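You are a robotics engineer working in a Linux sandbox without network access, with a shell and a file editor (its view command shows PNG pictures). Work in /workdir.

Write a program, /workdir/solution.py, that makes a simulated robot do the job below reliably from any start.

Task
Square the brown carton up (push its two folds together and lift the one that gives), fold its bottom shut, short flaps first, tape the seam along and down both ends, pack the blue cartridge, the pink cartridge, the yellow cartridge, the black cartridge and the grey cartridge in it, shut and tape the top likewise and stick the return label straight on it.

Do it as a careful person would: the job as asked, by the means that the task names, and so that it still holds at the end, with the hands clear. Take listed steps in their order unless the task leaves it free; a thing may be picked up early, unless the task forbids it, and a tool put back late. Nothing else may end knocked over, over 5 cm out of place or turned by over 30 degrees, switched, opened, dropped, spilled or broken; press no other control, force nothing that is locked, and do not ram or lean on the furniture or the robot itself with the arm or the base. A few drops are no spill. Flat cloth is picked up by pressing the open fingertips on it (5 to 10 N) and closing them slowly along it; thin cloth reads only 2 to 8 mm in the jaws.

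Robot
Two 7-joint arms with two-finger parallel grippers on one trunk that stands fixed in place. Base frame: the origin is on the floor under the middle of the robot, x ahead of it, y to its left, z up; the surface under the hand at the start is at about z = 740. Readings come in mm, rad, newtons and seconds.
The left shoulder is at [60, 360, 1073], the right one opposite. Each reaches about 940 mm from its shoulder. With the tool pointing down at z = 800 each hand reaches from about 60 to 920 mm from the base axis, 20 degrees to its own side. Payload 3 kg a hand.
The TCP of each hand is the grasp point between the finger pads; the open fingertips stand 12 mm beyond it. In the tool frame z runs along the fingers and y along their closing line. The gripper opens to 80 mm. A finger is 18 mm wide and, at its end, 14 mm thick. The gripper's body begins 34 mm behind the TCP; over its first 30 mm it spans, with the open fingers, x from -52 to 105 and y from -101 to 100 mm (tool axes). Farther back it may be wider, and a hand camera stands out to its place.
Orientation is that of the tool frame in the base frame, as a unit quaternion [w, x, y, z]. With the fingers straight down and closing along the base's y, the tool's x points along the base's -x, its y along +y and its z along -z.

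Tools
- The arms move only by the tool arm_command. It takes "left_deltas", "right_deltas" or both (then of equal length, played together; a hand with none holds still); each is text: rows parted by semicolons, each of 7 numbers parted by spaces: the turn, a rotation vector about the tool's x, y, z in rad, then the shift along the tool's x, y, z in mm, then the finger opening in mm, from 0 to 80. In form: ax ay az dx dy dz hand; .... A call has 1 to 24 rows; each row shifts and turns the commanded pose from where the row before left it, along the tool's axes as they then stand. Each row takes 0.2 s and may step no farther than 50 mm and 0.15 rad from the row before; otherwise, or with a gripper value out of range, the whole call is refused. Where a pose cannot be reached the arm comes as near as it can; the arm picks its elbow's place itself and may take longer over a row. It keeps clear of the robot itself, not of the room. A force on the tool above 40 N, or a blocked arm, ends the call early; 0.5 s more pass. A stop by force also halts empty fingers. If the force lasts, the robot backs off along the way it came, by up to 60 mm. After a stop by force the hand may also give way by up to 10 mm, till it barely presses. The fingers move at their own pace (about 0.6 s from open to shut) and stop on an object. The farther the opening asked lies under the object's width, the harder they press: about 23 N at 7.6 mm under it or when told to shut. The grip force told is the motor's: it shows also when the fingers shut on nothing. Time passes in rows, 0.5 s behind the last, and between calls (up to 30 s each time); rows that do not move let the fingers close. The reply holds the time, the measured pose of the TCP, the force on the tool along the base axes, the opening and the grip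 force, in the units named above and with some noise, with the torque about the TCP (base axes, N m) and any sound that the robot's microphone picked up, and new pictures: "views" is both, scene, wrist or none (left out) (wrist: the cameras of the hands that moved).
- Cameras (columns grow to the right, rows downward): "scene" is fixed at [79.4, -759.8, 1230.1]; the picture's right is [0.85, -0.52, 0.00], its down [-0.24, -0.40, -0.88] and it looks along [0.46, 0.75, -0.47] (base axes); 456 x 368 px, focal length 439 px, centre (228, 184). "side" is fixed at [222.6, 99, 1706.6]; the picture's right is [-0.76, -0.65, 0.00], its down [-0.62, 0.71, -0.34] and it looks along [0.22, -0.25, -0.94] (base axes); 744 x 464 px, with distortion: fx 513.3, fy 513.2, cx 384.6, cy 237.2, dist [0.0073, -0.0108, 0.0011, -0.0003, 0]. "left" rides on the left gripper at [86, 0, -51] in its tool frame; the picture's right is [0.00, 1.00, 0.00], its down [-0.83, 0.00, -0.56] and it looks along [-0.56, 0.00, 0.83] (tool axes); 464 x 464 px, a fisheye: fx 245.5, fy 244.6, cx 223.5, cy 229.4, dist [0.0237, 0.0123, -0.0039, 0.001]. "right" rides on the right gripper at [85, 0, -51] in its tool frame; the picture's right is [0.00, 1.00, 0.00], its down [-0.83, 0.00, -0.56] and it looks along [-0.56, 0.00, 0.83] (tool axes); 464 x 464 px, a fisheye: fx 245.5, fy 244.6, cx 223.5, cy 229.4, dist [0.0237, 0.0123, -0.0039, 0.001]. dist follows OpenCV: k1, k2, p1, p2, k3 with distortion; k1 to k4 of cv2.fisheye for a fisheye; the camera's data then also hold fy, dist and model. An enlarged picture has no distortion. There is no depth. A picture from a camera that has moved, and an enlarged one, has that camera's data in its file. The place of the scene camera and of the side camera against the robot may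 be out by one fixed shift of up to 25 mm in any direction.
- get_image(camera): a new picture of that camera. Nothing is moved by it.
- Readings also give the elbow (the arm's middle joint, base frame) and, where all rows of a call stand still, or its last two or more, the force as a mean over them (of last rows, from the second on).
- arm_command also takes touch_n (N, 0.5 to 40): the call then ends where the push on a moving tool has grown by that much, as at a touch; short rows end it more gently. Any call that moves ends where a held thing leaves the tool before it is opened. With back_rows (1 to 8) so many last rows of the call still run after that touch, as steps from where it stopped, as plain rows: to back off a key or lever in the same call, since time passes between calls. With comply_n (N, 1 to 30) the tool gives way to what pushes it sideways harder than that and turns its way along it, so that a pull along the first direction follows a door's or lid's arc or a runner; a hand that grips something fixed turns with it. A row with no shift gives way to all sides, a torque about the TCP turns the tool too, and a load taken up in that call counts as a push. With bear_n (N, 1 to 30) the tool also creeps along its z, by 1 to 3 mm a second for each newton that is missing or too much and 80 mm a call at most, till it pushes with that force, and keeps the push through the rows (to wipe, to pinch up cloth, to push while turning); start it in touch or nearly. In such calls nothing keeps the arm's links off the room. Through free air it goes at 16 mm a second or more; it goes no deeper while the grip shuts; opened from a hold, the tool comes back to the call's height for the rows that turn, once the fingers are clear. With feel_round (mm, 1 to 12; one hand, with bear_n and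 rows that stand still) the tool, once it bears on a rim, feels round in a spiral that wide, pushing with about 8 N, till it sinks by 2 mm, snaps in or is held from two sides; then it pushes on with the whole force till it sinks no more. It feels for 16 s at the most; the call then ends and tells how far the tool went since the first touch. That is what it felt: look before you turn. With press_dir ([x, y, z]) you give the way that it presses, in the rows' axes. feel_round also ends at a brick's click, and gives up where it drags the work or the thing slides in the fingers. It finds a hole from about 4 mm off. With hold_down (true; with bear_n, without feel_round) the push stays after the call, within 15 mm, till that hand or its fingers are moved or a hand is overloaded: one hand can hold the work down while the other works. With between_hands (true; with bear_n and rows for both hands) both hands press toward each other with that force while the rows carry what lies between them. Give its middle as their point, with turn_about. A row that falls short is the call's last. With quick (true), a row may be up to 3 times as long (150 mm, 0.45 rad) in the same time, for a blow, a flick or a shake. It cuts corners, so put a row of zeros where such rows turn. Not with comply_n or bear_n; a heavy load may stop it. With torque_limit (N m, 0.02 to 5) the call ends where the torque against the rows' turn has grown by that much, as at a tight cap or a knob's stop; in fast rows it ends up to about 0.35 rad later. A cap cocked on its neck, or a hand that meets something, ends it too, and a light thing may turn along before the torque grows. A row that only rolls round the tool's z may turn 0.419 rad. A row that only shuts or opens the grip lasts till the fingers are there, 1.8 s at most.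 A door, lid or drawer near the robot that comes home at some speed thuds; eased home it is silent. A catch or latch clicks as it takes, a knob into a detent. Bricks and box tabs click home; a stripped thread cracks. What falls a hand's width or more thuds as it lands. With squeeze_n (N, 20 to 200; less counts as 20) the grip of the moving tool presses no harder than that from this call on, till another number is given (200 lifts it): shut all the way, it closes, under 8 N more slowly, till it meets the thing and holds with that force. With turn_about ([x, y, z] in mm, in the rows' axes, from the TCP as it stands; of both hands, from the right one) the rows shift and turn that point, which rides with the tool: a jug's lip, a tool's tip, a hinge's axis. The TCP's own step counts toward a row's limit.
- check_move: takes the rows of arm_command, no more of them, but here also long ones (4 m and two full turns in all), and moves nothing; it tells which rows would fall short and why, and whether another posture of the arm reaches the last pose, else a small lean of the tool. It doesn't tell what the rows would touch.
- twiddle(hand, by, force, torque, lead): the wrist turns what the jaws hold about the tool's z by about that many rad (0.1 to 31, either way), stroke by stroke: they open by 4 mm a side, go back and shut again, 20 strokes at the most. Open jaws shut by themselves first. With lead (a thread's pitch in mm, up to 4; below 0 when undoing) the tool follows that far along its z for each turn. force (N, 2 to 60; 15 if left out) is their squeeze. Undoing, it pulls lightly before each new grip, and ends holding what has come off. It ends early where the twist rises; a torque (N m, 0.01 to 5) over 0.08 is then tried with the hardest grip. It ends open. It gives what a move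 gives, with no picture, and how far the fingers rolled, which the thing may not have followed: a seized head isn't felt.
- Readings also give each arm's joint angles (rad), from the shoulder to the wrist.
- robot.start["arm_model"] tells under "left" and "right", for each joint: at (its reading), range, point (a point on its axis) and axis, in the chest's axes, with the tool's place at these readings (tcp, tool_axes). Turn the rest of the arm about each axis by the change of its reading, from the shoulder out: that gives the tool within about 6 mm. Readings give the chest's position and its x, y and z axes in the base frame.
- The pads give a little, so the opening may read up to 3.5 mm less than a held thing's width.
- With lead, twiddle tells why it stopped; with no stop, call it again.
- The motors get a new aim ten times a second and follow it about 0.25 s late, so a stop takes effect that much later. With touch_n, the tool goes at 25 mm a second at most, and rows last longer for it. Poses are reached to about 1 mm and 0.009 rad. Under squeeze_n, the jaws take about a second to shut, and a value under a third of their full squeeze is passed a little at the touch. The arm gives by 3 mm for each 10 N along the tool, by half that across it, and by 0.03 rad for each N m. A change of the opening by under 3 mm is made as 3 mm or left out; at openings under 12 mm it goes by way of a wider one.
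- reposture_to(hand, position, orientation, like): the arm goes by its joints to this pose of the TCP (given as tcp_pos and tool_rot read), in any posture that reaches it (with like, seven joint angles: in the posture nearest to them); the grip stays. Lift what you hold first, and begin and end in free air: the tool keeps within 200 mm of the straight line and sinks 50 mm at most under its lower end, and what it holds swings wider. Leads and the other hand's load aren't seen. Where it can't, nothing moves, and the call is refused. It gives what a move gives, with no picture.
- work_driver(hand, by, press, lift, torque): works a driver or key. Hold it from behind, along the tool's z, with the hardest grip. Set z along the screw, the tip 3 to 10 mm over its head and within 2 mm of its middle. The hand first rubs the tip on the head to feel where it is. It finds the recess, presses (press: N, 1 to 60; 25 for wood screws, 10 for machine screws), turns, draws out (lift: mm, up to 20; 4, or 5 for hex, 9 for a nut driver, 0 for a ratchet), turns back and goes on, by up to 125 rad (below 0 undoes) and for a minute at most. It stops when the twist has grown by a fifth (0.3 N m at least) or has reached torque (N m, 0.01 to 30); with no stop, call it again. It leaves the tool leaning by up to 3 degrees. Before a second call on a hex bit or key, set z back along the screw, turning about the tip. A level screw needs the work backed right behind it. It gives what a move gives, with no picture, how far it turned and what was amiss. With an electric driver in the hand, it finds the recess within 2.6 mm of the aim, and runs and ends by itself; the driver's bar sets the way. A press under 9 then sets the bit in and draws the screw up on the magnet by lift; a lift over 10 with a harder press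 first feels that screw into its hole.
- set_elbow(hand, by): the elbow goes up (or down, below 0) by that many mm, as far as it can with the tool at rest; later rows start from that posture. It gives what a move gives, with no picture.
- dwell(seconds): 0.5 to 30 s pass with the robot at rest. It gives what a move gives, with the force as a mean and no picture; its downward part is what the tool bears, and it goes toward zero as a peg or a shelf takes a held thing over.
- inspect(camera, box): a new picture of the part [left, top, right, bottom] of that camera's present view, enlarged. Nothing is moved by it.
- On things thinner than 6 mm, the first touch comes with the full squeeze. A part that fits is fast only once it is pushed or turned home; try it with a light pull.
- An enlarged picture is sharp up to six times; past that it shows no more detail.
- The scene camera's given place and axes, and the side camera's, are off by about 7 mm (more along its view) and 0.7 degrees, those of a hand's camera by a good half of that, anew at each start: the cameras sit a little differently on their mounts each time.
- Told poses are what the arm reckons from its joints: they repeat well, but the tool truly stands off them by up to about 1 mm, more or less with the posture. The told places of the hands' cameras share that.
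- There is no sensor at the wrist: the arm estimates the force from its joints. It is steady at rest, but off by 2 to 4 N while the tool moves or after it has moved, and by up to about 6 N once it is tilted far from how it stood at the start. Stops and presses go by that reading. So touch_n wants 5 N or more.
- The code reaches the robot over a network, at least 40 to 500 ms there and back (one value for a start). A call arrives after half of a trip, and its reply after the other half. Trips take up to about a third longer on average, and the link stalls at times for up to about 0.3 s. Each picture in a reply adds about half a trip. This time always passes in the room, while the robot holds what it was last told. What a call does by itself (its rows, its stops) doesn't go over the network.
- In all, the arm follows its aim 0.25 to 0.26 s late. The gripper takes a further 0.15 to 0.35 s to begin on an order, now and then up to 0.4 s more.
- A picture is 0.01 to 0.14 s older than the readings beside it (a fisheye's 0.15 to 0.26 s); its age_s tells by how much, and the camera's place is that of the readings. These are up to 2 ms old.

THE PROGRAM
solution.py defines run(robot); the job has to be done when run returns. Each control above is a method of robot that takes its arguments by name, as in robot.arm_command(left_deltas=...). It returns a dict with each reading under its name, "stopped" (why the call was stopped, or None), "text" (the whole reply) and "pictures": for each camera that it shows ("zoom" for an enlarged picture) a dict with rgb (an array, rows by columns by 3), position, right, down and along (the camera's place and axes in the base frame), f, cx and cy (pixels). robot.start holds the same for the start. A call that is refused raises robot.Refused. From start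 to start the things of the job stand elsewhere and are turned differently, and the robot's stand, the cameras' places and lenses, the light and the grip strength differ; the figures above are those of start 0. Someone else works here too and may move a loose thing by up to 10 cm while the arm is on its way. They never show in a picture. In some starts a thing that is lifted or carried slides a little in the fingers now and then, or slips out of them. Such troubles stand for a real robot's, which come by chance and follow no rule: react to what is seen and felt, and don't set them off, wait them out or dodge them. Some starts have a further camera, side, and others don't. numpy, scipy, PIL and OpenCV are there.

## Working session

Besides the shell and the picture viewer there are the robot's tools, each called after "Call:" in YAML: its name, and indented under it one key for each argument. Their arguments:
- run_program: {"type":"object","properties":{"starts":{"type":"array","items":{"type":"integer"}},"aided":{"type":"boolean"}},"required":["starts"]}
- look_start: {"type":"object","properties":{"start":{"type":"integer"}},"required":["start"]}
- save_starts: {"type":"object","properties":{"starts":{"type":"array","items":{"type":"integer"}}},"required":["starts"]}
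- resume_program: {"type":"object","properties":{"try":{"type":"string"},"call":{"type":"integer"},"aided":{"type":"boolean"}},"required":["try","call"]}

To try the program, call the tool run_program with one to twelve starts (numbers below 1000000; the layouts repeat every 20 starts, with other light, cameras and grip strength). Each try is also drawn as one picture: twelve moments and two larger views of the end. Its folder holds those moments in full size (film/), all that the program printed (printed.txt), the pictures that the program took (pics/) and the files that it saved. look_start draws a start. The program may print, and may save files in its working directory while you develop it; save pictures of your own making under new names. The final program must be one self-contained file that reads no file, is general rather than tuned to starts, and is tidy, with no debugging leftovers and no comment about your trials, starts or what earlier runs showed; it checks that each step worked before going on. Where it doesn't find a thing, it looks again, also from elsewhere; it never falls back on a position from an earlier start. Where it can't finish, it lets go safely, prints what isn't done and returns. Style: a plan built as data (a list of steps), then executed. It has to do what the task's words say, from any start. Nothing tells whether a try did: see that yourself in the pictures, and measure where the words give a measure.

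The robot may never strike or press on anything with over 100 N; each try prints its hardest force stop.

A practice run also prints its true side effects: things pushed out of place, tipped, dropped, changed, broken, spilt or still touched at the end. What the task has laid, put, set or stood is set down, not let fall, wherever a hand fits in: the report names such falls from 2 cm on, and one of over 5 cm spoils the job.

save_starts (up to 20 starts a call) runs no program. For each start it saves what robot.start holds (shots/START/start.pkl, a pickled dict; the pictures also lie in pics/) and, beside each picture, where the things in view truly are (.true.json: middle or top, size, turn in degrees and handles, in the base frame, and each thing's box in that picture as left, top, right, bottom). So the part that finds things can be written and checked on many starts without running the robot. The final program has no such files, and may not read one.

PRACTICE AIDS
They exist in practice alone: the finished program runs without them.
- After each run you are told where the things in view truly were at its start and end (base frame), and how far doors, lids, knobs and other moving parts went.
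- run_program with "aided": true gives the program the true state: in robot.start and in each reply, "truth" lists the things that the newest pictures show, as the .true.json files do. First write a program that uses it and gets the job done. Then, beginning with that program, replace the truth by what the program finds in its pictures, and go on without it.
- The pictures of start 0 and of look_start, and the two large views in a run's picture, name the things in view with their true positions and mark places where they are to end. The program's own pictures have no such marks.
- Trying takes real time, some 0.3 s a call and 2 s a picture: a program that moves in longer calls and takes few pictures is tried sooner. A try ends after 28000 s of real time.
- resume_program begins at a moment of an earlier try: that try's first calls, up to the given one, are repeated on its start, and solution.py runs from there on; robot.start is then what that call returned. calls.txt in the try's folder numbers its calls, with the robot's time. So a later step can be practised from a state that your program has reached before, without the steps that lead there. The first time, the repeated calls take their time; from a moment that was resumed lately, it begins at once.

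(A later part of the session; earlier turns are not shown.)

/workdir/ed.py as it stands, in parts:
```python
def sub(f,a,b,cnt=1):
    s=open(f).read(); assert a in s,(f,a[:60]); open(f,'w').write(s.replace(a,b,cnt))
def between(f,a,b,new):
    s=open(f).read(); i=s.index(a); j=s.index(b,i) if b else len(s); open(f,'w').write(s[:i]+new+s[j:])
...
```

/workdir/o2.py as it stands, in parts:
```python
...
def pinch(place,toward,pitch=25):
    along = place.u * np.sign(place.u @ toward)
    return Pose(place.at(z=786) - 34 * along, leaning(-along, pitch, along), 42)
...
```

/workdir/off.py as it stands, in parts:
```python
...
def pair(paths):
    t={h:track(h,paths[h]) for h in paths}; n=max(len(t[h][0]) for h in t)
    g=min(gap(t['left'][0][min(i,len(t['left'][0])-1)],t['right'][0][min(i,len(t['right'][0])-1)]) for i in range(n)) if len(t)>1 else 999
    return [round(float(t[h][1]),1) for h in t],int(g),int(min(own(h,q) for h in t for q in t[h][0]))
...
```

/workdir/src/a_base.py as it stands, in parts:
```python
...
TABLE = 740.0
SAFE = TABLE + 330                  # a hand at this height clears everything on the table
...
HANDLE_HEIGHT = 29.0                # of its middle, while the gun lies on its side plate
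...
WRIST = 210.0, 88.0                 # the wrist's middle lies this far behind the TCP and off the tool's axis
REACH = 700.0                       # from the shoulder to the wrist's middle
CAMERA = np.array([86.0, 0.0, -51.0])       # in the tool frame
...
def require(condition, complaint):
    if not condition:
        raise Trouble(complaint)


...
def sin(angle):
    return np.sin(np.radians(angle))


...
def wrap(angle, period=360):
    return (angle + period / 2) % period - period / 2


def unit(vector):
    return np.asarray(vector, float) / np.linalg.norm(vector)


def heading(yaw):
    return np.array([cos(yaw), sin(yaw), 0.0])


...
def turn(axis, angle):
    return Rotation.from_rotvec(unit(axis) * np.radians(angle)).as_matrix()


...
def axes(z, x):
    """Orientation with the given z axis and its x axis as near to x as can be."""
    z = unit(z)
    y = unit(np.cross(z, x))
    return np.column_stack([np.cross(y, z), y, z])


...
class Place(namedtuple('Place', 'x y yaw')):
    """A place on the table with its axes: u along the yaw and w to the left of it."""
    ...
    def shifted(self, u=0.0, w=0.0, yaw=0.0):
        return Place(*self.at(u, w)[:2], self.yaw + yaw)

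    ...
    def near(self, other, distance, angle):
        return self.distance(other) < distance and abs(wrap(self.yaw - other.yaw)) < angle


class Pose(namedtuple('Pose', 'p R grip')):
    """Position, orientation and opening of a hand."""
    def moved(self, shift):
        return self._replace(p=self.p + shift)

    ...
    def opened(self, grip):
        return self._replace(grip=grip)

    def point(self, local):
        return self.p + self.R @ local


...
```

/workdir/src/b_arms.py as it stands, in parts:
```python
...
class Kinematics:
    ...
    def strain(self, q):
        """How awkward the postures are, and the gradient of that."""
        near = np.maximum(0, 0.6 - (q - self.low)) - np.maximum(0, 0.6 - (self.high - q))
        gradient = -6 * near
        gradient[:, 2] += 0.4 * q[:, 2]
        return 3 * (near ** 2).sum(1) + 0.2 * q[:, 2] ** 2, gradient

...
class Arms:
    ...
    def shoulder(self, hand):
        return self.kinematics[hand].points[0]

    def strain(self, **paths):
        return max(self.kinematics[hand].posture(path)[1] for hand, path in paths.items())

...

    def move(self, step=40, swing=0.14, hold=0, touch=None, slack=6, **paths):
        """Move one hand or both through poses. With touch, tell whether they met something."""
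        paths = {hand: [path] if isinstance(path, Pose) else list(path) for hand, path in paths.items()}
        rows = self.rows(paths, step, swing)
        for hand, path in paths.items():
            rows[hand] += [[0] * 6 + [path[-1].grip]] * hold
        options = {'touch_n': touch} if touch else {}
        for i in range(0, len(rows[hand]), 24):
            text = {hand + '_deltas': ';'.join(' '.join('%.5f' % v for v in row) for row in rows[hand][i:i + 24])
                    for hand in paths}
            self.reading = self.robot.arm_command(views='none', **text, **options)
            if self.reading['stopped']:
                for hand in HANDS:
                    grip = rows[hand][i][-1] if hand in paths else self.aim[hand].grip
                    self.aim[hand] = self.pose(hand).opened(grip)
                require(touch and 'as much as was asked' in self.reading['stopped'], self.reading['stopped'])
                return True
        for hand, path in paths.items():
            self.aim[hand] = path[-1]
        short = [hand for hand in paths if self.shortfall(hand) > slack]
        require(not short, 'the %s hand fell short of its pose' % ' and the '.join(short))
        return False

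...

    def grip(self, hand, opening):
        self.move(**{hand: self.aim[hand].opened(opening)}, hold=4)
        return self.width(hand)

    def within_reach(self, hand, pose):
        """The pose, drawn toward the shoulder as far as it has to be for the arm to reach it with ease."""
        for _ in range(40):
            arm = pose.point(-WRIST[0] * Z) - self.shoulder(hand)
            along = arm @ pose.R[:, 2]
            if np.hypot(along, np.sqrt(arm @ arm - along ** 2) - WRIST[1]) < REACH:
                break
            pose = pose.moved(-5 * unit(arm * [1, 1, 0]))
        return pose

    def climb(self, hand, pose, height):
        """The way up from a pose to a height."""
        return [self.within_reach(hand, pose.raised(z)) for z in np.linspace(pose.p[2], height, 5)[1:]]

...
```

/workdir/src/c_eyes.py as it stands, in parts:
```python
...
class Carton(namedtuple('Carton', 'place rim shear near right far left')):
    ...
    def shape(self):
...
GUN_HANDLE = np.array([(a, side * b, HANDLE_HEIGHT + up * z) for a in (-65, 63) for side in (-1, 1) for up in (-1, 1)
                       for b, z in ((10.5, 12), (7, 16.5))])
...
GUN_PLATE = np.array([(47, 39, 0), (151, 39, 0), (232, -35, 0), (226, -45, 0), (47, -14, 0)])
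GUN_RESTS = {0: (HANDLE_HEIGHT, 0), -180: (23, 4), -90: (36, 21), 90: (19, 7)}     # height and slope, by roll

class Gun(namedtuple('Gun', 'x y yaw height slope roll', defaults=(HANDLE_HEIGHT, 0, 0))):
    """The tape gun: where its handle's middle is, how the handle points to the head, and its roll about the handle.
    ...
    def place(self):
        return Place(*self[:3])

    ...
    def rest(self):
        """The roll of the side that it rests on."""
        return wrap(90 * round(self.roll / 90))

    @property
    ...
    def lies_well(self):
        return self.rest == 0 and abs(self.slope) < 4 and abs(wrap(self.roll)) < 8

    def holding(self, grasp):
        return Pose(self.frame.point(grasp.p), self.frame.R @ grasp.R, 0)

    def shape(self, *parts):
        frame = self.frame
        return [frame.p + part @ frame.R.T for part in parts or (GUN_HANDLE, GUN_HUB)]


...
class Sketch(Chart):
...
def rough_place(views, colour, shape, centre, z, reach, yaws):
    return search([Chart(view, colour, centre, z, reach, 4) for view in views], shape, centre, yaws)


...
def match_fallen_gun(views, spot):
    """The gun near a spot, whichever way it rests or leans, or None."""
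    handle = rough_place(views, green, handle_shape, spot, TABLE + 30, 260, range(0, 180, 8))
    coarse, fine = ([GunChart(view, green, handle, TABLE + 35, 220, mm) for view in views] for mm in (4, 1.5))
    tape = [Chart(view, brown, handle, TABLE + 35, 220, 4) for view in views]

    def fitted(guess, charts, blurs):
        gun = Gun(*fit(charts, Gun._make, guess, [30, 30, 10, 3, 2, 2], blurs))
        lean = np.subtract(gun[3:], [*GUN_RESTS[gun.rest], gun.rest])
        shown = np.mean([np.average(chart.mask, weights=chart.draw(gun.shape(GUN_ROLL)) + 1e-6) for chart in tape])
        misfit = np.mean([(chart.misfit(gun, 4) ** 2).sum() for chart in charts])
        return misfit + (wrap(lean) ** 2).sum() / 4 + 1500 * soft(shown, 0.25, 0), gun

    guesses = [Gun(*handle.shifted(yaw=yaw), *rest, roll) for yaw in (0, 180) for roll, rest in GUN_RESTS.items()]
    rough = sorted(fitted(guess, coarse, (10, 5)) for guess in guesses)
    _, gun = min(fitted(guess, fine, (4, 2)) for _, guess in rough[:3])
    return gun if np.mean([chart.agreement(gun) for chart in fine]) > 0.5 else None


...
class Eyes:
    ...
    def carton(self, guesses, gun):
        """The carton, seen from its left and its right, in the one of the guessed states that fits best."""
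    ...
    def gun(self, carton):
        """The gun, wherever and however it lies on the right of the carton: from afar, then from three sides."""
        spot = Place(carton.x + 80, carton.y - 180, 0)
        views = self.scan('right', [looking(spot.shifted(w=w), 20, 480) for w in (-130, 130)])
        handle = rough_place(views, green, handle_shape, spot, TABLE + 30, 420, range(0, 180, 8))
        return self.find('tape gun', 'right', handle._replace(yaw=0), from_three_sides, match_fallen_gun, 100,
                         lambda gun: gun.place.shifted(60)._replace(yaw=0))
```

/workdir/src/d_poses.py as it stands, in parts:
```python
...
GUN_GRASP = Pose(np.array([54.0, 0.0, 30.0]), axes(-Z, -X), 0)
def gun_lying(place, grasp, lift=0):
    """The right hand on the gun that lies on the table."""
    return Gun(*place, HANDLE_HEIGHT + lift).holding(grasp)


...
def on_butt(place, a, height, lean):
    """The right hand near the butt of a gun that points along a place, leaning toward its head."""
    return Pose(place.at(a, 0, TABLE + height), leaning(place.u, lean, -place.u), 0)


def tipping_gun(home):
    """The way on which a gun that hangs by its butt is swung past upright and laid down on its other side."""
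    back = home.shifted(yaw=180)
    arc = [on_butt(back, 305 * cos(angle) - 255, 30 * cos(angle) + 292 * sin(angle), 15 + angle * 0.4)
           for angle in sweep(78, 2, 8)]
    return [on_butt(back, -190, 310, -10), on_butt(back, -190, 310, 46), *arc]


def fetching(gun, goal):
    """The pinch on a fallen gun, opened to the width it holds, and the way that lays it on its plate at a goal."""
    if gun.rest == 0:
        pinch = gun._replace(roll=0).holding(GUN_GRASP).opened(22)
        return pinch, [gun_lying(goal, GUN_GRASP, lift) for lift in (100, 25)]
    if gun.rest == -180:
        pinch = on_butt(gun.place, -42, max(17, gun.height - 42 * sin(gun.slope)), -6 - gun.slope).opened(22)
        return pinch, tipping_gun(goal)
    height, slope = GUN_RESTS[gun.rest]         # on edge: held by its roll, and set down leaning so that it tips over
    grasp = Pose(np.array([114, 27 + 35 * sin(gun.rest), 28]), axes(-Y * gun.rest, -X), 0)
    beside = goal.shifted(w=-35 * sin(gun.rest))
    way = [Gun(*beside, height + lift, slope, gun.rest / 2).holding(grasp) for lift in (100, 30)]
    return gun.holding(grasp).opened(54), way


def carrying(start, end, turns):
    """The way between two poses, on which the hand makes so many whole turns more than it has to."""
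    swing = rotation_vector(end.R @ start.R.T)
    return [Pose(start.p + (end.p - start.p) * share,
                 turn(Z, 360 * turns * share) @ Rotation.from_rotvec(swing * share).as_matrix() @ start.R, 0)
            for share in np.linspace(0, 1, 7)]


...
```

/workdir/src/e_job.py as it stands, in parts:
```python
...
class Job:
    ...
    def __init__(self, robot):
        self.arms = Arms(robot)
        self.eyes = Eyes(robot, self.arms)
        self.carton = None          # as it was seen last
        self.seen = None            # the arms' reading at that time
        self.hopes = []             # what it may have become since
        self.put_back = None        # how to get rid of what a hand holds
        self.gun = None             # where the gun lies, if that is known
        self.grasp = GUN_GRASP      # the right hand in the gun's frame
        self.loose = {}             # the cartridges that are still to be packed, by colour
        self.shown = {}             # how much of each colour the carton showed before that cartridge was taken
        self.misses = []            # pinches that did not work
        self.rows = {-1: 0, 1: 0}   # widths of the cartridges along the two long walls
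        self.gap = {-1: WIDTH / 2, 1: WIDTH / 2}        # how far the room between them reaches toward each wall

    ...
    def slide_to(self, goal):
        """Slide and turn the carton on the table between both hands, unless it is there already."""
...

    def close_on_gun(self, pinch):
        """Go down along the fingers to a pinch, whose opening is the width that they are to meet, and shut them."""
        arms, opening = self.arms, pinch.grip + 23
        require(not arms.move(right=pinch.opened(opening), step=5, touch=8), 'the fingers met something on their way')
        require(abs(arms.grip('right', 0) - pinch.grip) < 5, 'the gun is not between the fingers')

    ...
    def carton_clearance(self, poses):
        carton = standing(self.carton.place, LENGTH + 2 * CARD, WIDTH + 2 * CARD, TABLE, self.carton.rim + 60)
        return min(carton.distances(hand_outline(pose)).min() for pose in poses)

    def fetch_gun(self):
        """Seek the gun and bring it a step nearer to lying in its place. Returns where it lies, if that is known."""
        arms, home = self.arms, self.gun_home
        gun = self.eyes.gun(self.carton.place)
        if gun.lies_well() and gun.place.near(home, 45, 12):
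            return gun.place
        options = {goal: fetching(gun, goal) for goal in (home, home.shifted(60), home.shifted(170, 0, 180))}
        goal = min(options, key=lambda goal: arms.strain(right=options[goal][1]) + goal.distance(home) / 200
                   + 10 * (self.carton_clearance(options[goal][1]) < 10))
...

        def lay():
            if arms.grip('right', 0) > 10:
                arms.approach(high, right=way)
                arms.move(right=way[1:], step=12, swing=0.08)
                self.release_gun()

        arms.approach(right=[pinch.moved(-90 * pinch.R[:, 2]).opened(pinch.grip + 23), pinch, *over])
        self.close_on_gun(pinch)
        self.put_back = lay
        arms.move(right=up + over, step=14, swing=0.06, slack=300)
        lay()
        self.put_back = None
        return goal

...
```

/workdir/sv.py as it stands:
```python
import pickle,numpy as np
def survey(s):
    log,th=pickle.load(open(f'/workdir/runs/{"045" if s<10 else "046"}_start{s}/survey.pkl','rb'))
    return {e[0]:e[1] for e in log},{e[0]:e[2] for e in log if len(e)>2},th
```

View /workdir/v/m.png

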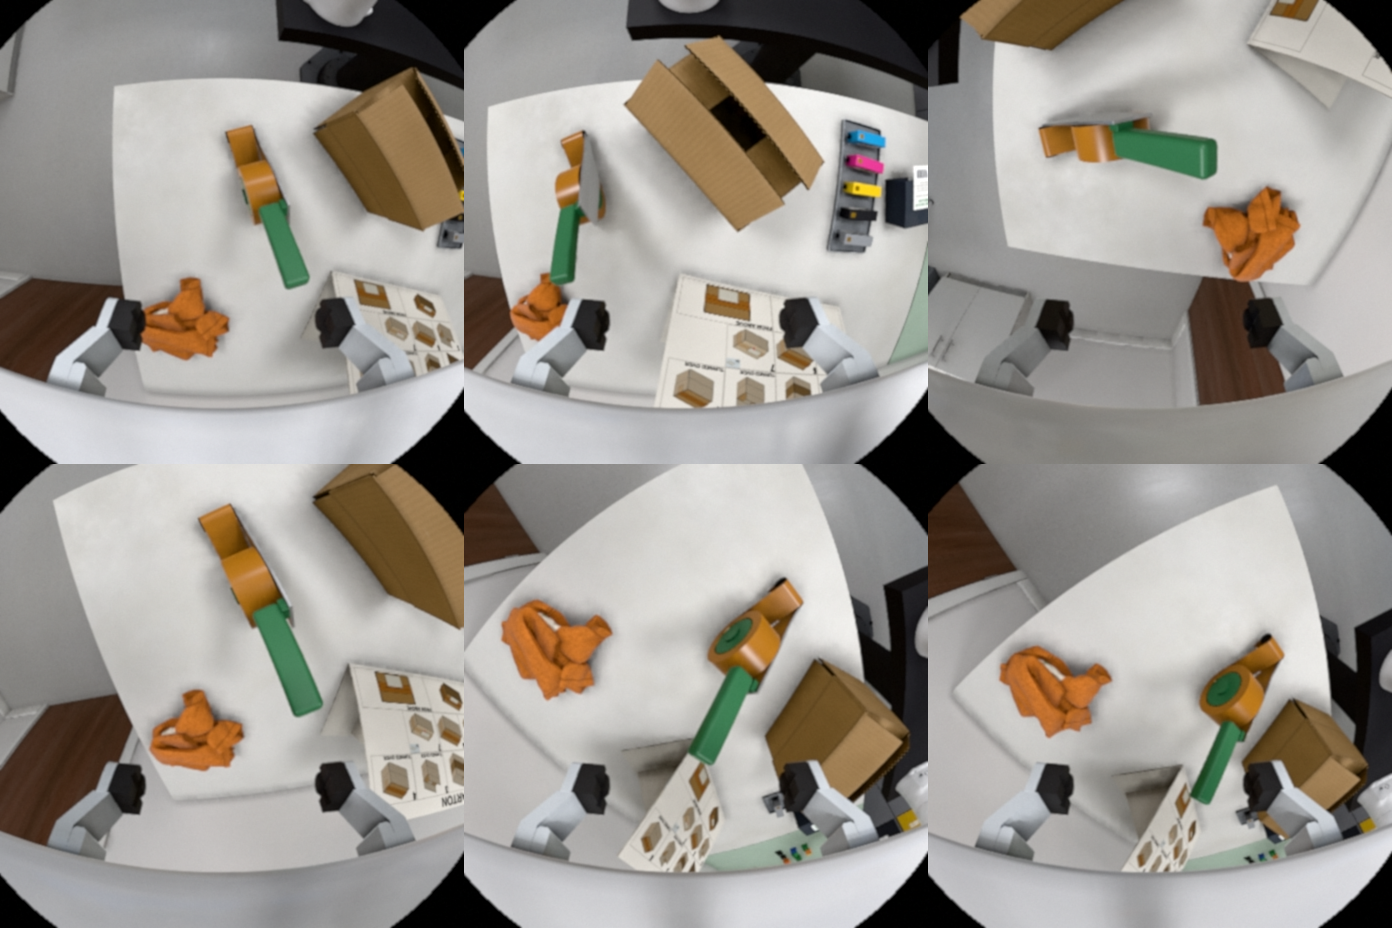

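```bash
cd /workdir; cat ed.py; cat t5.py; sed -n '/^class Chart/,/^def find_mounts/p' src/c_eyes.py | head -150; sed -n '/^def search/,/^def [a-z]*(/p' src/c_eyes.py | head -40; grep -n "def from_three_sides" -A8 src/c_eyes.py; grep -n "def looking" -A8 src/c_eyes.py
```

```text
def sub(f,a,b,cnt=1):
    s=open(f).read(); assert a in s,(f,a[:60]); open(f,'w').write(s.replace(a,b,cnt))
def between(f,a,b,new):
    s=open(f).read(); i=s.index(a); j=s.index(b,i) if b else len(s); open(f,'w').write(s[:i]+new+s[j:])
A,B,C,D,E,F,ZD=['/workdir/src/%s.py'%n for n in('a_base','b_arms','c_eyes','d_poses','e_job','f_run','z_dev')]
from rl import *
import sys
L=load(sys.argv[1])
for name,V,a,r,t in L:
    if name=='match_fallen_gun':
        g=match_fallen_gun(V,a[0]); print(g and np.round(g,1), g and g.frame.point([84.7,17,29]),t.get('green tape gun',{}).get('centre'))
class Chart:
    """Where a view shows one colour, cast onto a level plane."""

    def __init__(self, view, colour, place, z, half, mm):
        points = grid(place._replace(yaw=0), z, half, mm)
        self.rgb, clear = view.sample(points)
        self.view, self.p, self.R, self.corner, self.mm = view, view.p, view.R, points[0, 0], mm
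        self.clear = clear.astype(np.float32)
        self.mask = colour(self.rgb) * self.clear

    def draw(self, solids):
        """The outline that convex solids would have in this chart."""
        canvas = np.zeros(np.multiply(self.mask.shape, 3), np.uint8)
        for corners in solids:
            rays = (corners - self.view.p) @ self.view.R @ self.R.T
            hits = self.p + rays * (self.corner[2] - self.p[2]) / np.minimum(rays[:, 2:], -1)
            outline = np.int32(((hits - self.corner)[:, 1::-1] / self.mm * 3 + 1) * 16)
            cv2.fillConvexPoly(canvas, cv2.convexHull(outline), 255, shift=4)
        return cv2.resize(canvas, self.mask.shape, interpolation=cv2.INTER_AREA) * self.clear / 255

    def misfit(self, solids, blur):
        stride = max(1, int(blur / self.mm))
        errors = cv2.GaussianBlur(self.draw(solids) - self.mask, None, blur / self.mm)
        return errors[::stride, ::stride].ravel() * stride * self.mm

    def agreement(self, solids):
        """The part of the outline that has the colour inside it and not outside it."""
        drawn, ring = self.draw(solids), np.ones((2 * int(7 / self.mm) + 1,) * 2, np.uint8)
        inner, outer = drawn - cv2.erode(drawn, ring), (cv2.dilate(drawn, ring) - drawn) * self.clear
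        return (inner * self.mask).sum() / (inner.sum() + 1) - (outer * self.mask).sum() / (outer.sum() + 1)


class CardChart(Chart):
    """A chart of brown card, however pale the light makes it, that leaves out the gun with its brown tape."""

    def __init__(self, view, place, z, mm, gun):
        super().__init__(view, brown, place, z, 340, mm)
        if gun:
            self.clear *= 1 - self.draw([standing(gun.shifted(150), 180, 160, TABLE, TABLE + 56).corners()])
        near = cv2.dilate(self.mask, np.ones((2 * int(5 / mm) + 1,) * 2, np.uint8))
        self.mask *= self.clear / np.maximum(near, 0.55)


def search(charts, shape, centre, yaws):
    """The place near the charts' centre at which a shape covers their colour best."""
    best = -np.inf, centre
    for yaw in yaws:
        score = 0
        for chart in charts:
            drawn = chart.draw(shape(centre._replace(yaw=yaw)))
            pattern = 2 * drawn - cv2.dilate(drawn, np.ones((2 * int(15 / chart.mm) + 1,) * 2, np.uint8))
            score = score + cv2.filter2D(chart.mask - 0.4 * chart.clear, -1, pattern, borderType=cv2.BORDER_CONSTANT)
        spot = np.unravel_index(score.argmax(), score.shape)
        if score[spot] > best[0]:
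            best = score[spot], Place(*(chart.corner[:2] + np.multiply(spot, chart.mm)), yaw)
    return best[1]


def fit(charts, shape, guess, spread, blurs=(12, 6, 3, 1.5)):
    """Adjust the numbers that describe a shape till its outlines match the charts."""
    guess, spread = np.array(guess, float), np.array(spread, float)

    def errors(values, blur):
        solids = shape(values)
        return np.concatenate([chart.misfit(solids, blur) for chart in charts] + [(values - guess) / spread])

    values = guess
    for blur in blurs:
        for _ in range(4):
            steps = np.diag(np.minimum(spread / 3, max(1, blur / 3)))
            slopes = np.array([(errors(values + step, blur) - errors(values - step, blur)) / (2 * step.max())
                               for step in steps])
            change = -np.linalg.solve(slopes @ slopes.T, slopes @ errors(values, blur))
            values = values + change / max(1, np.abs(change).max() / (3 * blur))
            if np.abs(change).max() < blur / 8:
                break
    return values


def rectangle(view, centre, reach, size, z, mm, yaws):
    """The level rectangle of a size that has the clearest edge on every side, as (contrast, place)."""
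    length, width = np.int32(np.round(np.divide(size, 2 * mm)))
    step, found = max(1, round(2 / mm)), []
    for yaw in yaws:
        points = grid(centre._replace(yaw=yaw), z, reach + size[0] / 2 + 5, mm)
        rgb, clear = view.sample(points)
        image, cues = np.log(rgb + 0.05), []
        for axis, half, other in ((0, length, width), (1, width, length)):
            jump = (np.roll(image, step, axis) - np.roll(image, -step, axis)) * clear[..., None]
            along = 2 * int(other * 0.85) + 1
            edge = np.linalg.norm(cv2.blur(jump, (along, step | 1) if axis == 0 else (step | 1, along)), axis=-1)
            cues += [np.roll(edge, half, axis), np.roll(edge, -half, axis)]
        score = len(cues) / sum(1 / (cue + 0.01) for cue in cues)
        score *= np.linalg.norm(points - centre.at(z=z), axis=-1) <= reach
        found.append((score.max(), Place(*points.reshape(-1, 3)[score.argmax(), :2], yaw)))
    return max(found)


def table_edge(view, near):
    """The place on the table's front edge that is level with a place on it."""
    best = None
    for yaw in range(-12, 13):
        points = grid(Place(near.x - 200, near.y, yaw), TABLE, 400, 3)
        rgb, clear = view.sample(points)
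        light = np.log(rgb.sum(-1) + 0.05)
        rise = np.percentile((np.roll(light, -2, 0) - np.roll(light, 2, 0)) * clear, 40, axis=1)
        middle = points[:, len(points) // 2]
        rise *= (middle[:, 0] > 150) & (middle[:, 0] < near.x - 80)
        edges = np.flatnonzero((rise > 0.1) & (rise >= np.roll(rise, 1)) & (rise >= np.roll(rise, -1)))
        for row in edges[-1:]:
            option = round(middle[row, 0] / 30) + rise[row], Place(*middle[row, :2], yaw)
            best = max(best or option, option)
    require(best, "the table's edge is not to be seen")
    return best[1]


# ------------------------------------------------------------------ shapes of the things

def solid(origin, *edges):
    """The corners of a block that three edges span."""
    return origin + np.array(list(itertools.product((0, 1), repeat=3))) @ np.array(edges)


class Carton(namedtuple('Carton', 'place rim shear near right far left')):
    """The carton with the angle between its walls and the inward angles of its upper flaps.

    It stands with the creases of those flaps at the height rim, or, with no rim, lies with its front wall at place.
    """

    @property
    def middle(self):
        return self.place if self.rim else self.place.shifted(WIDTH / 2 * cos(self.shear))

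    def centred(self, middle):
        return self._replace(place=middle if self.rim else middle.shifted(-WIDTH / 2 * cos(self.shear)))

    def with_flaps(self, short=None, long=None):
        ends = {} if short is None else {'left': short, 'right': short}
        sides = {} if long is None else {'near': long, 'far': long}
        return self._replace(**ends, **sides)

    def numbers(self):
        return [*self.place, *self[2:7 if self.rim else 3]]

    def with_numbers(self, numbers):
        return Carton(Place(*numbers[:3]), self.rim, *numbers[3:], *self[len(numbers) - 1:])

    def shape(self):
        u = self.place.u
        across, up = (self.place.w, Z) if self.rim else (Z, self.place.w)
def search(charts, shape, centre, yaws):
    """The place near the charts' centre at which a shape covers their colour best."""
    best = -np.inf, centre
    for yaw in yaws:
        score = 0
        for chart in charts:
            drawn = chart.draw(shape(centre._replace(yaw=yaw)))
            pattern = 2 * drawn - cv2.dilate(drawn, np.ones((2 * int(15 / chart.mm) + 1,) * 2, np.uint8))
            score = score + cv2.filter2D(chart.mask - 0.4 * chart.clear, -1, pattern, borderType=cv2.BORDER_CONSTANT)
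        spot = np.unravel_index(score.argmax(), score.shape)
        if score[spot] > best[0]:
            best = score[spot], Place(*(chart.corner[:2] + np.multiply(spot, chart.mm)), yaw)
    return best[1]


def fit(charts, shape, guess, spread, blurs=(12, 6, 3, 1.5)):
618:def from_three_sides(spot):
619-    """Looks from the left, the front and the right of a spot, with the hand higher than all that stands about."""
620-    return [looking(spot._replace(yaw=yaw), 130, 400, 15) for yaw in (-80, -10, 60)]
621-
622-
623-def surroundings(place, step):
624-    """Where to look for a thing that is no longer at its place."""
625-    return [place] + [Place(place.x + x * step, place.y + y * step, place.yaw)
626-                      for x, y in ((0, -1), (0, 1), (1, 0), (-1, 0))]
606:def looking(place, back, height, dip=10):
607-    """An open hand whose camera looks along a place's yaw from behind and above it, and dip degrees over it."""
608-    tilt = np.degrees(np.arctan2(back, height)) + dip - CAMERA_TILT
609-    return pose_with(CAMERA, place.at(-back, 0, TABLE + height), leaning(-place.u, tilt, -place.u), 80)
610-
611-
612-def from_above(hand, spot):
613-    """Three looks straight down from round a spot, with the hand just higher than the open carton."""
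614-    spot = spot._replace(yaw=-SIDE[hand] * np.interp(spot.x, [400, 800], [45, 125]))
```

```bash
cd /workdir; cp -r src old/src_ctx16a; cat > e1.py <<'EOF'
from ed import *
sub(C, "GUN_RESTS = {0: (HANDLE_HEIGHT, 0), -180: (23, 4), -90: (36, 21), 90: (19, 7)}     # height and slope, by roll",
"""ON_PLATE, OVERTURNED, ON_HEAD = (HANDLE_HEIGHT, 0, 0), (23, 4, -180), (162, -50, -90)     # height, slope and roll
GUN_RESTS = ON_PLATE, OVERTURNED, ON_HEAD, (36, 21, -90), (19, 7, 90)""")
sub(C, '''        """The roll of the side that it rests on."""
        return wrap(90 * round(self.roll / 90))
''', '''        """The nearest of the ways in which it can rest on the table."""
        return min(GUN_RESTS, key=lambda rest: np.abs(wrap(np.subtract(self[4:], rest[1:]))).sum())
''')
sub(C, "return self.rest == 0 and abs(self.slope) < 4 and abs(wrap(self.roll)) < 8", "return abs(self.slope) < 4 and abs(wrap(self.roll)) < 8")
sub(C, "lean = np.subtract(gun[3:], [*GUN_RESTS[gun.rest], gun.rest])", "lean = np.subtract(gun[3:], gun.rest)")
sub(C, """    guesses = [Gun(*handle.shifted(yaw=yaw), *rest, roll) for yaw in (0, 180) for roll, rest in GUN_RESTS.items()]
""", """    raised = rough_place(views, green, lambda place: Gun(*place, *ON_HEAD).shape(GUN_HANDLE), spot,
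                         TABLE + ON_HEAD[0], 260, range(0, 360, 15))
    guesses = [Gun(*(raised if rest == ON_HEAD else handle).shifted(yaw=yaw), *rest)
               for yaw in (0, 180) for rest in GUN_RESTS]
""")
EOF
python3 e1.py; cat rl.py | head -30; time python3 t5.py 106_start2
```

```text
"""load a run's vision log: L=load('078_start0'); each entry (name, views, args, result, truth)"""
import os,glob,json,pickle,re
os.environ['OMP_NUM_THREADS']='1'
from PIL import Image
exec(''.join(open('/workdir/src/%s.py'%n).read()+'\n' for n in('a_base','b_arms','c_eyes','d_poses')))
z=open('/workdir/src/z_dev.py').read(); exec(z[z.index('def plain'):z.index('def snapshot')]); exec(z[z.index('def carton_error'):z.index('def spy')])
np.set_printoptions(precision=2,suppress=True,linewidth=200)
def pic(f):
    j=json.load(open(f[:-3]+'json')); p={k:(np.array(v) if isinstance(v,list) else v) for k,v in j.items()}; p['rgb']=np.array(Image.open(f).convert('RGB')); return p
def load(run):
    d=sorted(glob.glob('/workdir/runs/'+run+'*'))[0]; LOG,M,W=pickle.load(open(d+'/log.pkl','rb'))
    calls=[l.split() for l in open(d+'/calls.txt')]; ns=[int(c[0]) for c in calls if c[0].isdigit() and c[3] in('get_image','inspect')]
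    fs=sorted(glob.glob(d+'/pics/*.png'),key=lambda f:int(os.path.basename(f).split('_')[0])); fs=[f for f in fs if not os.path.basename(f).startswith('000')]
    F=dict(zip(ns[::-1],fs[::-1])); out=[]
    for name,vs,args,r,t in map(rich,LOG):
        V=[]
        for n,o in vs:
            h='left' if 'left' in os.path.basename(F[n]) else 'right'; v=View(pic(F[n]),o,M[h],W[h]); v.hand=h; v.file=F[n]; V.append(v)
        out.append((name,V,args,r,t))
    return out
def show(ims,cols=4,f='/workdir/v/m.png'):
    ims=[np.uint8(np.clip(i if i.ndim==3 else np.dstack([i]*3),0,1)*255) for i in ims]; h=max(i.shape[0] for i in ims); w=max(i.shape[1] for i in ims)
    c=np.zeros((h*-(-len(ims)//cols),w*cols,3),np.uint8)
    for k,i in enumerate(ims): c[k//cols*h:k//cols*h+i.shape[0],k%cols*w:k%cols*w+i.shape[1]]=i
    Image.fromarray(c).save(f)
[ 583.4 -540.   196.   163.3  -49.1  -91.7] [ 542.3  -551.23  828.16] [541.0, -552.0, 827.0]
[ 582.8 -540.3  196.3  163.3  -48.4  -93.7] [ 540.66 -551.48  828.73] [541.0, -552.0, 827.0]
[ 583.3 -540.   197.4  163.1  -49.8  -94.5] [ 543.17 -551.22  827.44] [541.0, -552.0, 827.0]
[ 583.5 -539.9  196.   163.8  -49.3  -91.5] [ 542.64 -551.17  828.54] [541.0, -552.0, 827.0]
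[ 583.6 -540.3  196.   163.2  -47.9  -92. ] [ 541.   -551.97  829.01] [541.0, -552.0, 827.0]
[ 583.6 -540.1  195.9  163.2  -49.2  -91.4] [ 542.55 -551.38  827.97] [541.0, -552.0, 827.0]
[ 583.6 -540.4  196.   163.6  -49.   -93.6] [ 542.2  -551.14  828.48] [541.0, -552.0, 827.0]
[ 583.2 -539.7  197.5  163.2  -50.   -94.9] [ 543.2  -550.78  827.47] [541.0, -552.0, 827.0]
[ 583.6 -539.9  196.1  162.9  -49.4  -92. ] [ 542.86 -551.04  827.54] [541.0, -552.0, 827.0]
[ 584.  -540.4  196.   163.   -47.7  -92. ] [ 541.07 -552.04  828.95] [541.0, -552.0, 827.0]
[ 583.4 -540.1  195.9  163.   -49.1  -91.8] [ 542.29 -551.28  827.84] [541.0, -552.0, 827.0]
[ 583.5 -540.5  196.1  163.1  -48.8  -93.1] [ 541.95 -551.51  828.19] [541.0, -552.0, 827.0]
[ 583.3 -539.8  197.5  163.5  -50.   -94.7] [ 543.28 -551.01  827.73] [541.0, -552.0, 827.0]
[ 583.7 -540.   195.7  163.5  -49.5  -91.7] [ 543.09 -550.97  828.08] [541.0, -552.0, 827.0]
[ 582.5 -539.6  196.   164.2  -48.3  -92.4] [ 540.3  -551.01  829.67] [541.0, -552.0, 827.0]
[ 583.4 -540.1  195.9  163.3  -49.3  -91.1] [ 542.56 -551.36  828.07] [541.0, -552.0, 827.0]
[ 583.3 -540.2  195.9  163.1  -48.8  -93.2] [ 541.69 -551.04  828.16] [541.0, -552.0, 827.0]
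[ 583.2 -539.9  197.4  163.3  -49.8  -94.1] [ 543.02 -551.18  827.6 ] [541.0, -552.0, 827.0]
[ 583.1 -540.2  195.9  162.4  -49.4  -91.9] [ 542.36 -551.22  827.03] [541.0, -552.0, 827.0]
[ 583.9 -540.3  196.3  163.3  -48.2  -95. ] [ 541.45 -551.17  828.86] [541.0, -552.0, 827.0]
real	0m44.932s
user	0m44.041s
sys	0m0.662s
```

```bash
cd /workdir; cat > e2.py <<'EOF'
from ed import *
sub(C, "GUN_RESTS = ON_PLATE, OVERTURNED, ON_HEAD, (36, 21, -90), (19, 7, 90)", "GUN_RESTS = ON_HEAD, ON_PLATE, OVERTURNED, (36, 21, -90), (19, 7, 90)")
sub(C, "(162, -50, -90)", "(163, -49, -90)")
sub(C, """    guesses = [Gun(*(raised if rest == ON_HEAD else handle).shifted(yaw=yaw), *rest)
               for yaw in (0, 180) for rest in GUN_RESTS]
    rough = sorted(fitted(guess, coarse, (10, 5)) for guess in guesses)
""", """    guesses = [Gun(*handle.shifted(yaw=yaw), *rest) for yaw in (0, 180) for rest in GUN_RESTS[1:]]
    rough = sorted(fitted(guess, coarse, (10, 5)) for guess in [*guesses, Gun(*raised, *ON_HEAD)])
""")
between(D, "def fetching(gun, goal):", "def carrying(", '''def fetching(gun, home):
    """Pinches on a fallen gun, opened to the width they hold, and ways that lay it on its plate; the best first."""
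    goals = home, home.shifted(60), home.shifted(170, 0, 180)
    if gun.rest == ON_PLATE:
        return [gun._replace(roll=0).holding(GUN_GRASP).opened(22)], [[gun_lying(home, GUN_GRASP, z) for z in (100, 25)]]
    if gun.rest == OVERTURNED:
        height = max(17, gun.height - 42 * sin(gun.slope))
        return ([on_butt(gun.place, -42, height, lean - gun.slope).opened(22) for lean in (-6, 8, 22)],
                [tipping_gun(goal) for goal in goals])
    height, slope, roll = gun.rest              # on edge: it is set down leaning, so that it tips over
    grasp = Pose(np.array([114, 27 + 35 * sin(roll), 28]), axes(-Y * roll, -X), 54)
    if gun.rest == ON_HEAD:
        grasp = Pose(np.array([20, 0, HANDLE_HEIGHT]), axes(heading(70), -X), 27)
    return ([gun.holding(grasp).opened(grasp.grip)],
            [[Gun(*goal.shifted(w=-35 * sin(roll)), height + z, slope, roll / 2).holding(grasp) for z in (100, 30)]
             for goal in goals])


''')
sub(A, '''    def point(self, local):''', '''    def rolled(self, angle):
        return self._replace(R=self.R @ turn(Z, angle))

    def point(self, local):''')
sub(A, "REACH = 700.0                       # from the shoulder to the wrist's middle", "REACH = 215.0, 700.0                # least and most, from the shoulder to the wrist's middle")
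between(B, "    def within_reach(", "    def climb(", '''    def within_reach(self, hand, pose):
        """The pose, drawn toward the shoulder or off it as far as it has to be for the arm to reach it with ease."""
        for _ in range(40):
            arm = pose.point(-WRIST[0] * Z) - self.shoulder(hand)
            along = arm @ pose.R[:, 2]
            span = np.hypot(along, np.sqrt(arm @ arm - along ** 2) - WRIST[1])
            if REACH[0] < span < REACH[1]:
                break
            pose = pose.moved(5 * np.sign(np.mean(REACH) - span) * unit(arm * [1, 1, 0]))
        return pose

''')
sub(B, "def move(self, step=40, swing=0.14, hold=0, touch=None, slack=6, **paths):", "def move(self, step=40, swing=0.14, hold=0, touch=None, squeeze=None, slack=6, **paths):")
sub(B, "options = {'touch_n': touch} if touch else {}", "options = {name: force for name, force in (('touch_n', touch), ('squeeze_n', squeeze)) if force}")
sub(B, '''    def grip(self, hand, opening):
        self.move(**{hand: self.aim[hand].opened(opening)}, hold=4)''', '''    def grip(self, hand, opening, squeeze=None):
        self.move(**{hand: self.aim[hand].opened(opening)}, hold=4, squeeze=squeeze)''')
sub(E, "def close_on_gun(self, pinch):", "def close_on_gun(self, pinch, squeeze=200):")
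sub(E, "require(abs(arms.grip('right', 0) - pinch.grip) < 5,", "require(abs(arms.grip('right', 0, squeeze) - pinch.grip) < 5,")
between(E, "    def fetch_gun(self):", "        def lay():", '''    def easiest(self, paths):
        """The path of the right hand that best keeps off the carton and the arm's limits, and its drawbacks."""
        return min(((self.arms.strain(right=path) + 10 * (self.carton_clearance(path) < 8) + rank / 3, path)
                    for rank, path in enumerate(paths)), key=lambda option: option[0])

    def fetch_gun(self):
        """Seek the gun and bring it a step nearer to lying in its place. Returns where it may lie then."""
        arms, home = self.arms, self.gun_home
        gun = self.eyes.gun(self.carton.place)
        if gun.lies_well() and gun.place.near(home, 45, 12):
            return gun.place
        pinches, ways = fetching(gun, home)
        options = [[self.easiest([pose.rolled(roll) for pose in path] for path in paths)
                    for paths in ([[pinch] for pinch in pinches], ways)]
                   for roll in ((0, 180) if gun.rest in (ON_PLATE, OVERTURNED) else (0,))]
        (_, (pinch,)), (_, way) = next((pair for pair in options if pair[0][0] < 10), options[0])
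        if self.carton_clearance([pinch]) < 5:
            aside = Place(self.spot.x, self.left_limit - 130, -90)
            require(not self.carton.place.near(aside, 22, 7), 'the gun lies too near the carton')
            self.slide_to(aside)
            return None
        high = SAFE + (180 if gun.rest in (OVERTURNED, ON_HEAD) else 40)
        up = arms.climb('right', pinch.opened(0), high)
        over = min((carrying(up[-1], arms.climb('right', way[0], high)[-1], turns) for turns in (0, -1, 1)),
                   key=lambda over: arms.strain(right=[pinch, *over]))

''')
sub(E, """        self.close_on_gun(pinch)
        self.put_back = lay""", """        self.close_on_gun(pinch, 24 if gun.rest == OVERTURNED else 200)     # it has to swing in the fingers
        self.put_back = lay""")
sub(E, """        self.put_back = None
        return goal""", """        self.put_back = None
        return home""")
EOF
python3 e2.py; cat mock.py | head -70
```

```text
"""kinematic dry run: python3 mock.py 0 3 5"""
import sys,os,time
os.environ['OMP_NUM_THREADS']='1'
import off,pickle,numpy as np
from off import spheres,gap,own,K,ARM
from o2 import HP,boxdist
from sv import survey
exec(''.join(open('/workdir/src/%s.py'%n).read()+'\n' for n in('a_base','b_arms','c_eyes','d_poses','e_job','f_run')))
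np.set_printoptions(precision=2,suppress=True,linewidth=200)
JOB0=sum(open('/workdir/src/%s.py'%n).read().count('\n')+1 for n in('a_base','b_arms','c_eyes','d_poses'))
def layout(s):
    f='/workdir/v/layout%d.pkl'%s
    if not os.path.exists(f):
        P,poses,th=survey(s); M=pickle.load(open('/workdir/mounts.pkl','rb')); W=white_of(View(P['v2']['right'])); V=[View(P[v]['right'],80,M[s]['right'],W) for v in('v0','v1','v2','v3')]
        c=th['brown carton']; F=Place(*c['centre'][:2],c['yaw']).shifted(75)
        g=rough_place(V,green,gun_shape,Place(550,-600,0),784,350,range(-180,180,8))
        pickle.dump((th,tuple(g),tuple(table_edge(V[2],F))),open(f,'wb'))
    return pickle.load(open(f,'rb'))
GUNPTS=np.array([(-61,0,30,14),(0,0,30,14),(60,0,30,14),(223,-32,29,22),(180,-10,29,22)]+[(120+27*cos(a),24+27*sin(a),29,25) for a in range(0,360,60)],float)
class Mock:
    class Refused(Exception): pass
    def __init__(s,n):
        s.th,g,e=layout(n); s.gun,s.edge=Place(*g),Place(*e); s.q={h:np.array(ARM[h]['at'],float) for h in HANDS}; s.g={h:80 for h in HANDS}; s.notes={}; s.step=''; s.t=0; s.job=None
        s.cmd={h:s.fk(h) for h in HANDS}; s.start=dict(s.read(),arm_model=ARM); s.start['chest position']=[0,0,1073.]
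        l=s.th.get('carton leaflet'); s.leaf=Place(*l['centre'][:2],l['yaw']+90) if l else Place(s.edge.x+510,-250,0)
        s.P=lambda n,dy=0:Place(*s.th[n]['centre'][:2],s.th[n]['yaw']+dy); s.left=list(COLOURS)
    def fk(s,h): p,R,_,_=K[h].forward(s.q[h][None]); return Pose(p[0],R[0],0)
    def read(s):
        r={'stopped':None}
        for h in HANDS:
            p=s.fk(h); w=s.g[h] or {'stand_up':3,'pack':23,'lay_label':0.3}.get(s.step.split(':')[-1],22)
            r.update({h+'_tcp_pos':p.p,h+'_tool_rot':np.roll(Rotation.from_matrix(p.R).as_quat(),1),h+'_grip_width':w,h+'_wrist_force':('flip' in s.step)*np.array([0,-SIDE[h]*9.,0])+np.array([0,0,11.*(h=='right' and 'tape' in s.step and (p.p[2]-s.job.carton.rim)<186+p.R[2,2]*0)]),h+'_joint angles':s.q[h],h+'_finger_force':20})
        return r
    def note(s,k,v,limit):
        if v<limit:
            if os.environ.get('DBG')==k: print(s.step,k,round(v),s.q['left'],s.q['right'],s.fk('left').p,s.fk('right').p)
            if k[:5] in('short','limit','carto'):
                import traceback; k+='@%d'%[f.lineno-JOB0 for f in traceback.extract_stack() if f.name==s.step.split(':')[1]][0]
            d=s.notes.setdefault(s.step,{}); d[k]=min(d.get(k,1e9),round(v))
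    def check(s,hands):
        s.note('gap',gap(s.q['left'],s.q['right']),30)
        for h in hands:
            p=s.fk(h); P=HP@p.R.T+p.p; S=spheres(h,s.q[h],True); s.note('own'+h[0],own(h,s.q[h]),20)
            F=np.array([p.point(np.array([x,y*(s.g[h]/2+14),12.])) for x in(-9,9) for y in(-1,1)])
            B=np.r_[np.c_[P,np.zeros(len(P))],S[9:-6]]
            s.note('table'+h[0],(B[:,2]-B[:,3]).min()-740,8)
            if h=='right' and s.job.put_back==s.job.lay_gun_down:
                G=(GUNPTS[:,:3]-GUN_GRASP.p)@GUN_GRASP.R@p.R.T+p.p; B=np.r_[B,np.c_[G,GUNPTS[:,3]]]
                s.note('butt',np.hypot(*(G[0]-K[h].points[0])[:2])-130,10)
                if 'return' in s.step or not isinstance(hands,dict): s.note('gun-box',boxdist(G,s.job.carton.place,(113,78),s.job.carton.rim+66)-25,20)
                L=spheres('right',s.q['right'])[:-9]; s.note('gun-own',(np.linalg.norm(G[:,None]-L[None,:,:3],axis=2)-L[None,:,3]-GUNPTS[:,3,None]).min(),int(os.environ.get('OWN',25)))
                L=spheres('left',s.q['left']); s.note('gun-left',(np.linalg.norm(G[:,None]-L[None,:,:3],axis=2)-L[None,:,3]-GUNPTS[:,3,None]).min(),15)
            elif 'gun' not in s.step:
                A=np.r_[B,np.c_[F,np.zeros(4)]]; d=A[:,:3]-s.gun.at(120,24); s.note('gun'+h[0],min((np.hypot(np.maximum(np.hypot(d[:,0],d[:,1])-52,0),np.maximum(d[:,2]-794,0))-A[:,3]).min(),boxdist(A[:,:3],s.gun,(62,10),784)),8)
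            d=B[:,:3]-s.leaf.at(z=873); n=-s.leaf.u*0.81+Z*0.59; up=s.leaf.u*0.59+Z*0.81
            s.note('leaf'+h[0],(np.linalg.norm([np.maximum(d@n,0),np.maximum(abs(d@s.leaf.w)-210,0),np.maximum(d@up-165,0)],axis=0)-B[:,3]).min(),int(os.environ.get('LEAF',25)))
            if 'pack' in s.step and p.p[1]>s.job.carton.place.y+130:
                c=s.job.carton.place; d=B[:,:3]-c.at(-113,0,830); s.note('carton'+h[0],(np.linalg.norm([d@c.u,np.maximum(abs(d@c.w)-78,0),np.maximum(abs(d[:,2])-88,0)],axis=0)-B[:,3]).min(),18)
            A=np.r_[P,F] if 'label' not in s.step else P
            s.note('feeder'+h[0],boxdist(A,s.P('label feeder'),(60,59),815),6)
            A=np.r_[P,F] if 'pack' not in s.step else P
            s.note('cartr'+h[0],min([boxdist(A,s.P(c+' cartridge'),(44,12),784) for c in s.left]+[99]),6)
    def arm_command(s,views=None,touch_n=None,**k):
        rows={h:[[float(v) for v in r.split()] for r in k[h+'_deltas'].split(';')] for h in HANDS if h+'_deltas' in k}
        for i in range(len(list(rows.values())[0])):
            s.t+=0.2
            for h in rows:
                r=rows[h][i]; c=s.cmd[h]; assert np.linalg.norm(r[:3])<0.15 and np.linalg.norm(r[3:6])<50
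                s.cmd[h]=c=Pose(c.p+c.R@r[3:6],c.R@Rotation.from_rotvec(r[:3]).as_matrix(),0); s.g[h]=r[6]
                s.q[h]=K[h].solve(c,s.q[h][None],5)[0][0]; f=s.fk(h)
```

```bash
cd /workdir; cat > e3.py <<'EOF'
from ed import *
between(E, "    def easiest(self, paths):", "        high = SAFE + (180", '''    def easiest(self, paths):
        """Of the right hand's paths, in order of preference, the one that best keeps off its limits and the carton."""
        return paths[np.argmin([self.arms.strain(right=path) + 10 * (self.carton_clearance(path) < 8) + rank / 3
                                for rank, path in enumerate(paths)])]

    def fetch_gun(self):
        """Seek the gun and bring it a step nearer to lying in its place. Returns where it may lie then."""
        arms, home = self.arms, self.gun_home
        gun = self.eyes.gun(self.carton.place)
        if gun.lies_well() and gun.place.near(home, 45, 12):
            return gun.place
        pinches, ways = fetching(gun, home)
        pinch, way = self.easiest([[pinch] for pinch in pinches])[0], self.easiest(ways)
        if self.carton_clearance([pinch]) < 5:
            aside = Place(self.spot.x, self.left_limit - 130, -90)
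            if not self.carton.place.near(aside, 22, 7):
                self.slide_to(aside)
                return None
            pinch, *way = (pose.rolled(180) for pose in (pinch, *way))
            require(self.carton_clearance([pinch]) > 2, 'the gun lies too near the carton')
''')
EOF
python3 e3.py; sed -i "s/def arm_command(s,views=None,touch_n=None,\*\*k)/def arm_command(s,views=None,touch_n=None,squeeze_n=None,**k)/" mock.py; sed -n 70,140p mock.py
```

```text
                s.q[h]=K[h].solve(c,s.q[h][None],5)[0][0]; f=s.fk(h)
                if np.linalg.norm(f.p-c.p)>1: s.q[h]=K[h].solve(c,s.q[h][None],12)[0][0]; f=s.fk(h)
                s.note('short'+h[0],-np.linalg.norm(f.p-c.p),-2); m=np.r_[s.q[h]-K[h].low,K[h].high-s.q[h]]; s.note('limit'+h[0]+'%+d'%((m.argmin()%7+1)*(m.argmin()//7*2-1)),100*m.min(),6)
            if i%2==0: s.check(rows)
            if touch_n==6 and i==3: return dict(s.read(),stopped='as much as was asked')
        s.t+=0.7; return s.read()
    def reposture_to(s,hand,position,orientation,like):
        pose=Pose(np.array(position),Rotation.from_quat(np.roll(orientation,-1)).as_matrix(),0); q,c=K[hand].solve(pose,np.array([like]),4); qs=np.linspace(s.q[hand],q[0],12)
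        p=K[hand].forward(qs)[0]; d=p[-1]-p[0]; t=np.clip((p-p[0])@d/(d@d+1e-9),0,1); dev=np.linalg.norm(p-p[0]-t[:,None]*d,axis=1).max(); sink=min(p[0,2],p[-1,2])-p[:,2].min()
        g=[gap(x,s.q['right']) if hand=='left' else gap(s.q['left'],x) for x in qs]
        why='reach' if np.linalg.norm(p[-1]-pose.p)>2 else 'dev' if dev>200 else 'sink' if sink>50 else 'gap' if min(g[1:])<min(55,g[0]) else None
        if why: d=s.notes.setdefault(s.step,{}); k='no%s_%s'%(hand[0],why); d[k]=d.get(k,0)+1; raise s.Refused(why)
        for x in qs: s.q[hand]=x; s.check([hand])
        s.cmd[hand]=pose; s.t+=2.7; return s.read()
    def dwell(s,seconds): s.t+=seconds; return s.read()
def dry(n,first=0,last=99):
    r=Mock(n); G=globals(); job=r.job=Job(r)
    Eyes.view=lambda s,h:None
    def mc(views,guesses,spot,gun):
        c=guesses[0]; P=np.concatenate(c.shape()); d=P-r.gun.at(120,24)
        r.note('box-gun',min((np.hypot(np.maximum(np.hypot(d[:,0],d[:,1])-52,0),np.maximum(d[:,2]-794,0))).min(),boxdist(P,r.gun,(62,10),784)),10)
        r.note('box-tray',boxdist(P,Place(*np.mean([r.P(k+' cartridge') for k in COLOURS],0)),(57,150),784),5); r.note('box-edge',P[P[:,2]<748,0].min()-r.edge.x,0)
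        return 0.8,c
    G.update(match_carton=mc,match_gun=lambda v,s:r.gun,contents=lambda v,b,c:20.*(c not in r.left),tape_contrasts=lambda *a:{},gun_droop=lambda *a:float(os.environ.get('DROOP',1)),
      match_cartridge=lambda v,c,*a:standing(r.P(c+' cartridge').shifted(-2),84,24,743,783),match_label=lambda v,s,z=815:r.P('return label',90) if z==815 else s if 'press' in r.step else None,
      find_mounts=lambda *a:job.eyes.mounts,white_of=lambda v:1,table_edge=lambda *a:r.edge,cartridges=lambda *a:{c:r.P(c+' cartridge') for c in COLOURS},
      rough_place=lambda v,c,*a:r.P('brown carton').shifted(75) if c is brown else r.P('pink cartridge') if c is not navy else r.P('label feeder',90),View=lambda *a:None)
    Eyes.view=lambda s,h:type('V',(),{'picture':0})
    out=''; take=Job.take_cartridge
    def tk(j,c,p):
        if p.grip<41 or abs(p.R[2,2]+0.891)>0.01 or p.R[1,0]<0: r.note('pinch%d_%d'%(p.grip,np.degrees(np.arccos(-p.R[2,2]))*np.sign(p.R[1,0])),0,1)
        r.left.remove(c); return take(j,c,p)
    Job.take_cartridge=tk
    for i,st in enumerate(PLAN[:last+1]):
        r.step='%d:%s'%(i,st.action.__name__)
        try: st.action(job,*st.arguments)
        except Trouble as e: out='FAIL %s %s'%(r.step,e); break
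    print(n,'edge %d spot %d %d gap %d t%d'%(r.edge.x,*job.spot[:2],job.left_limit-job.right_limit,r.t),out,'\n    '+' | '.join(k.split(':')[0]+' '+' '.join('%s=%d'%x for x in v.items()) for k,v in ((k,{a:b for a,b in v.items() if not(a.endswith('_gap') and b<3 or a=='gun-left' and b>=15 or a=='tablel' and b>=7 or a=='box-edge' and b>-5)}) for k,v in r.notes.items()) if v),flush=True)
if __name__=='__main__':
    a=[x for x in sys.argv[1:] if '=' not in x]; o=dict(x.split('=') for x in sys.argv[1:] if '=' in x)
    ns=[int(x) for x in a] or range(20)
    for n in ns: layout(n)
    import multiprocessing as mp
    with mp.Pool(2,maxtasksperchild=1) as p: p.starmap(dry,[(n,0,int(o.get('last',99))) for n in ns],1)
```

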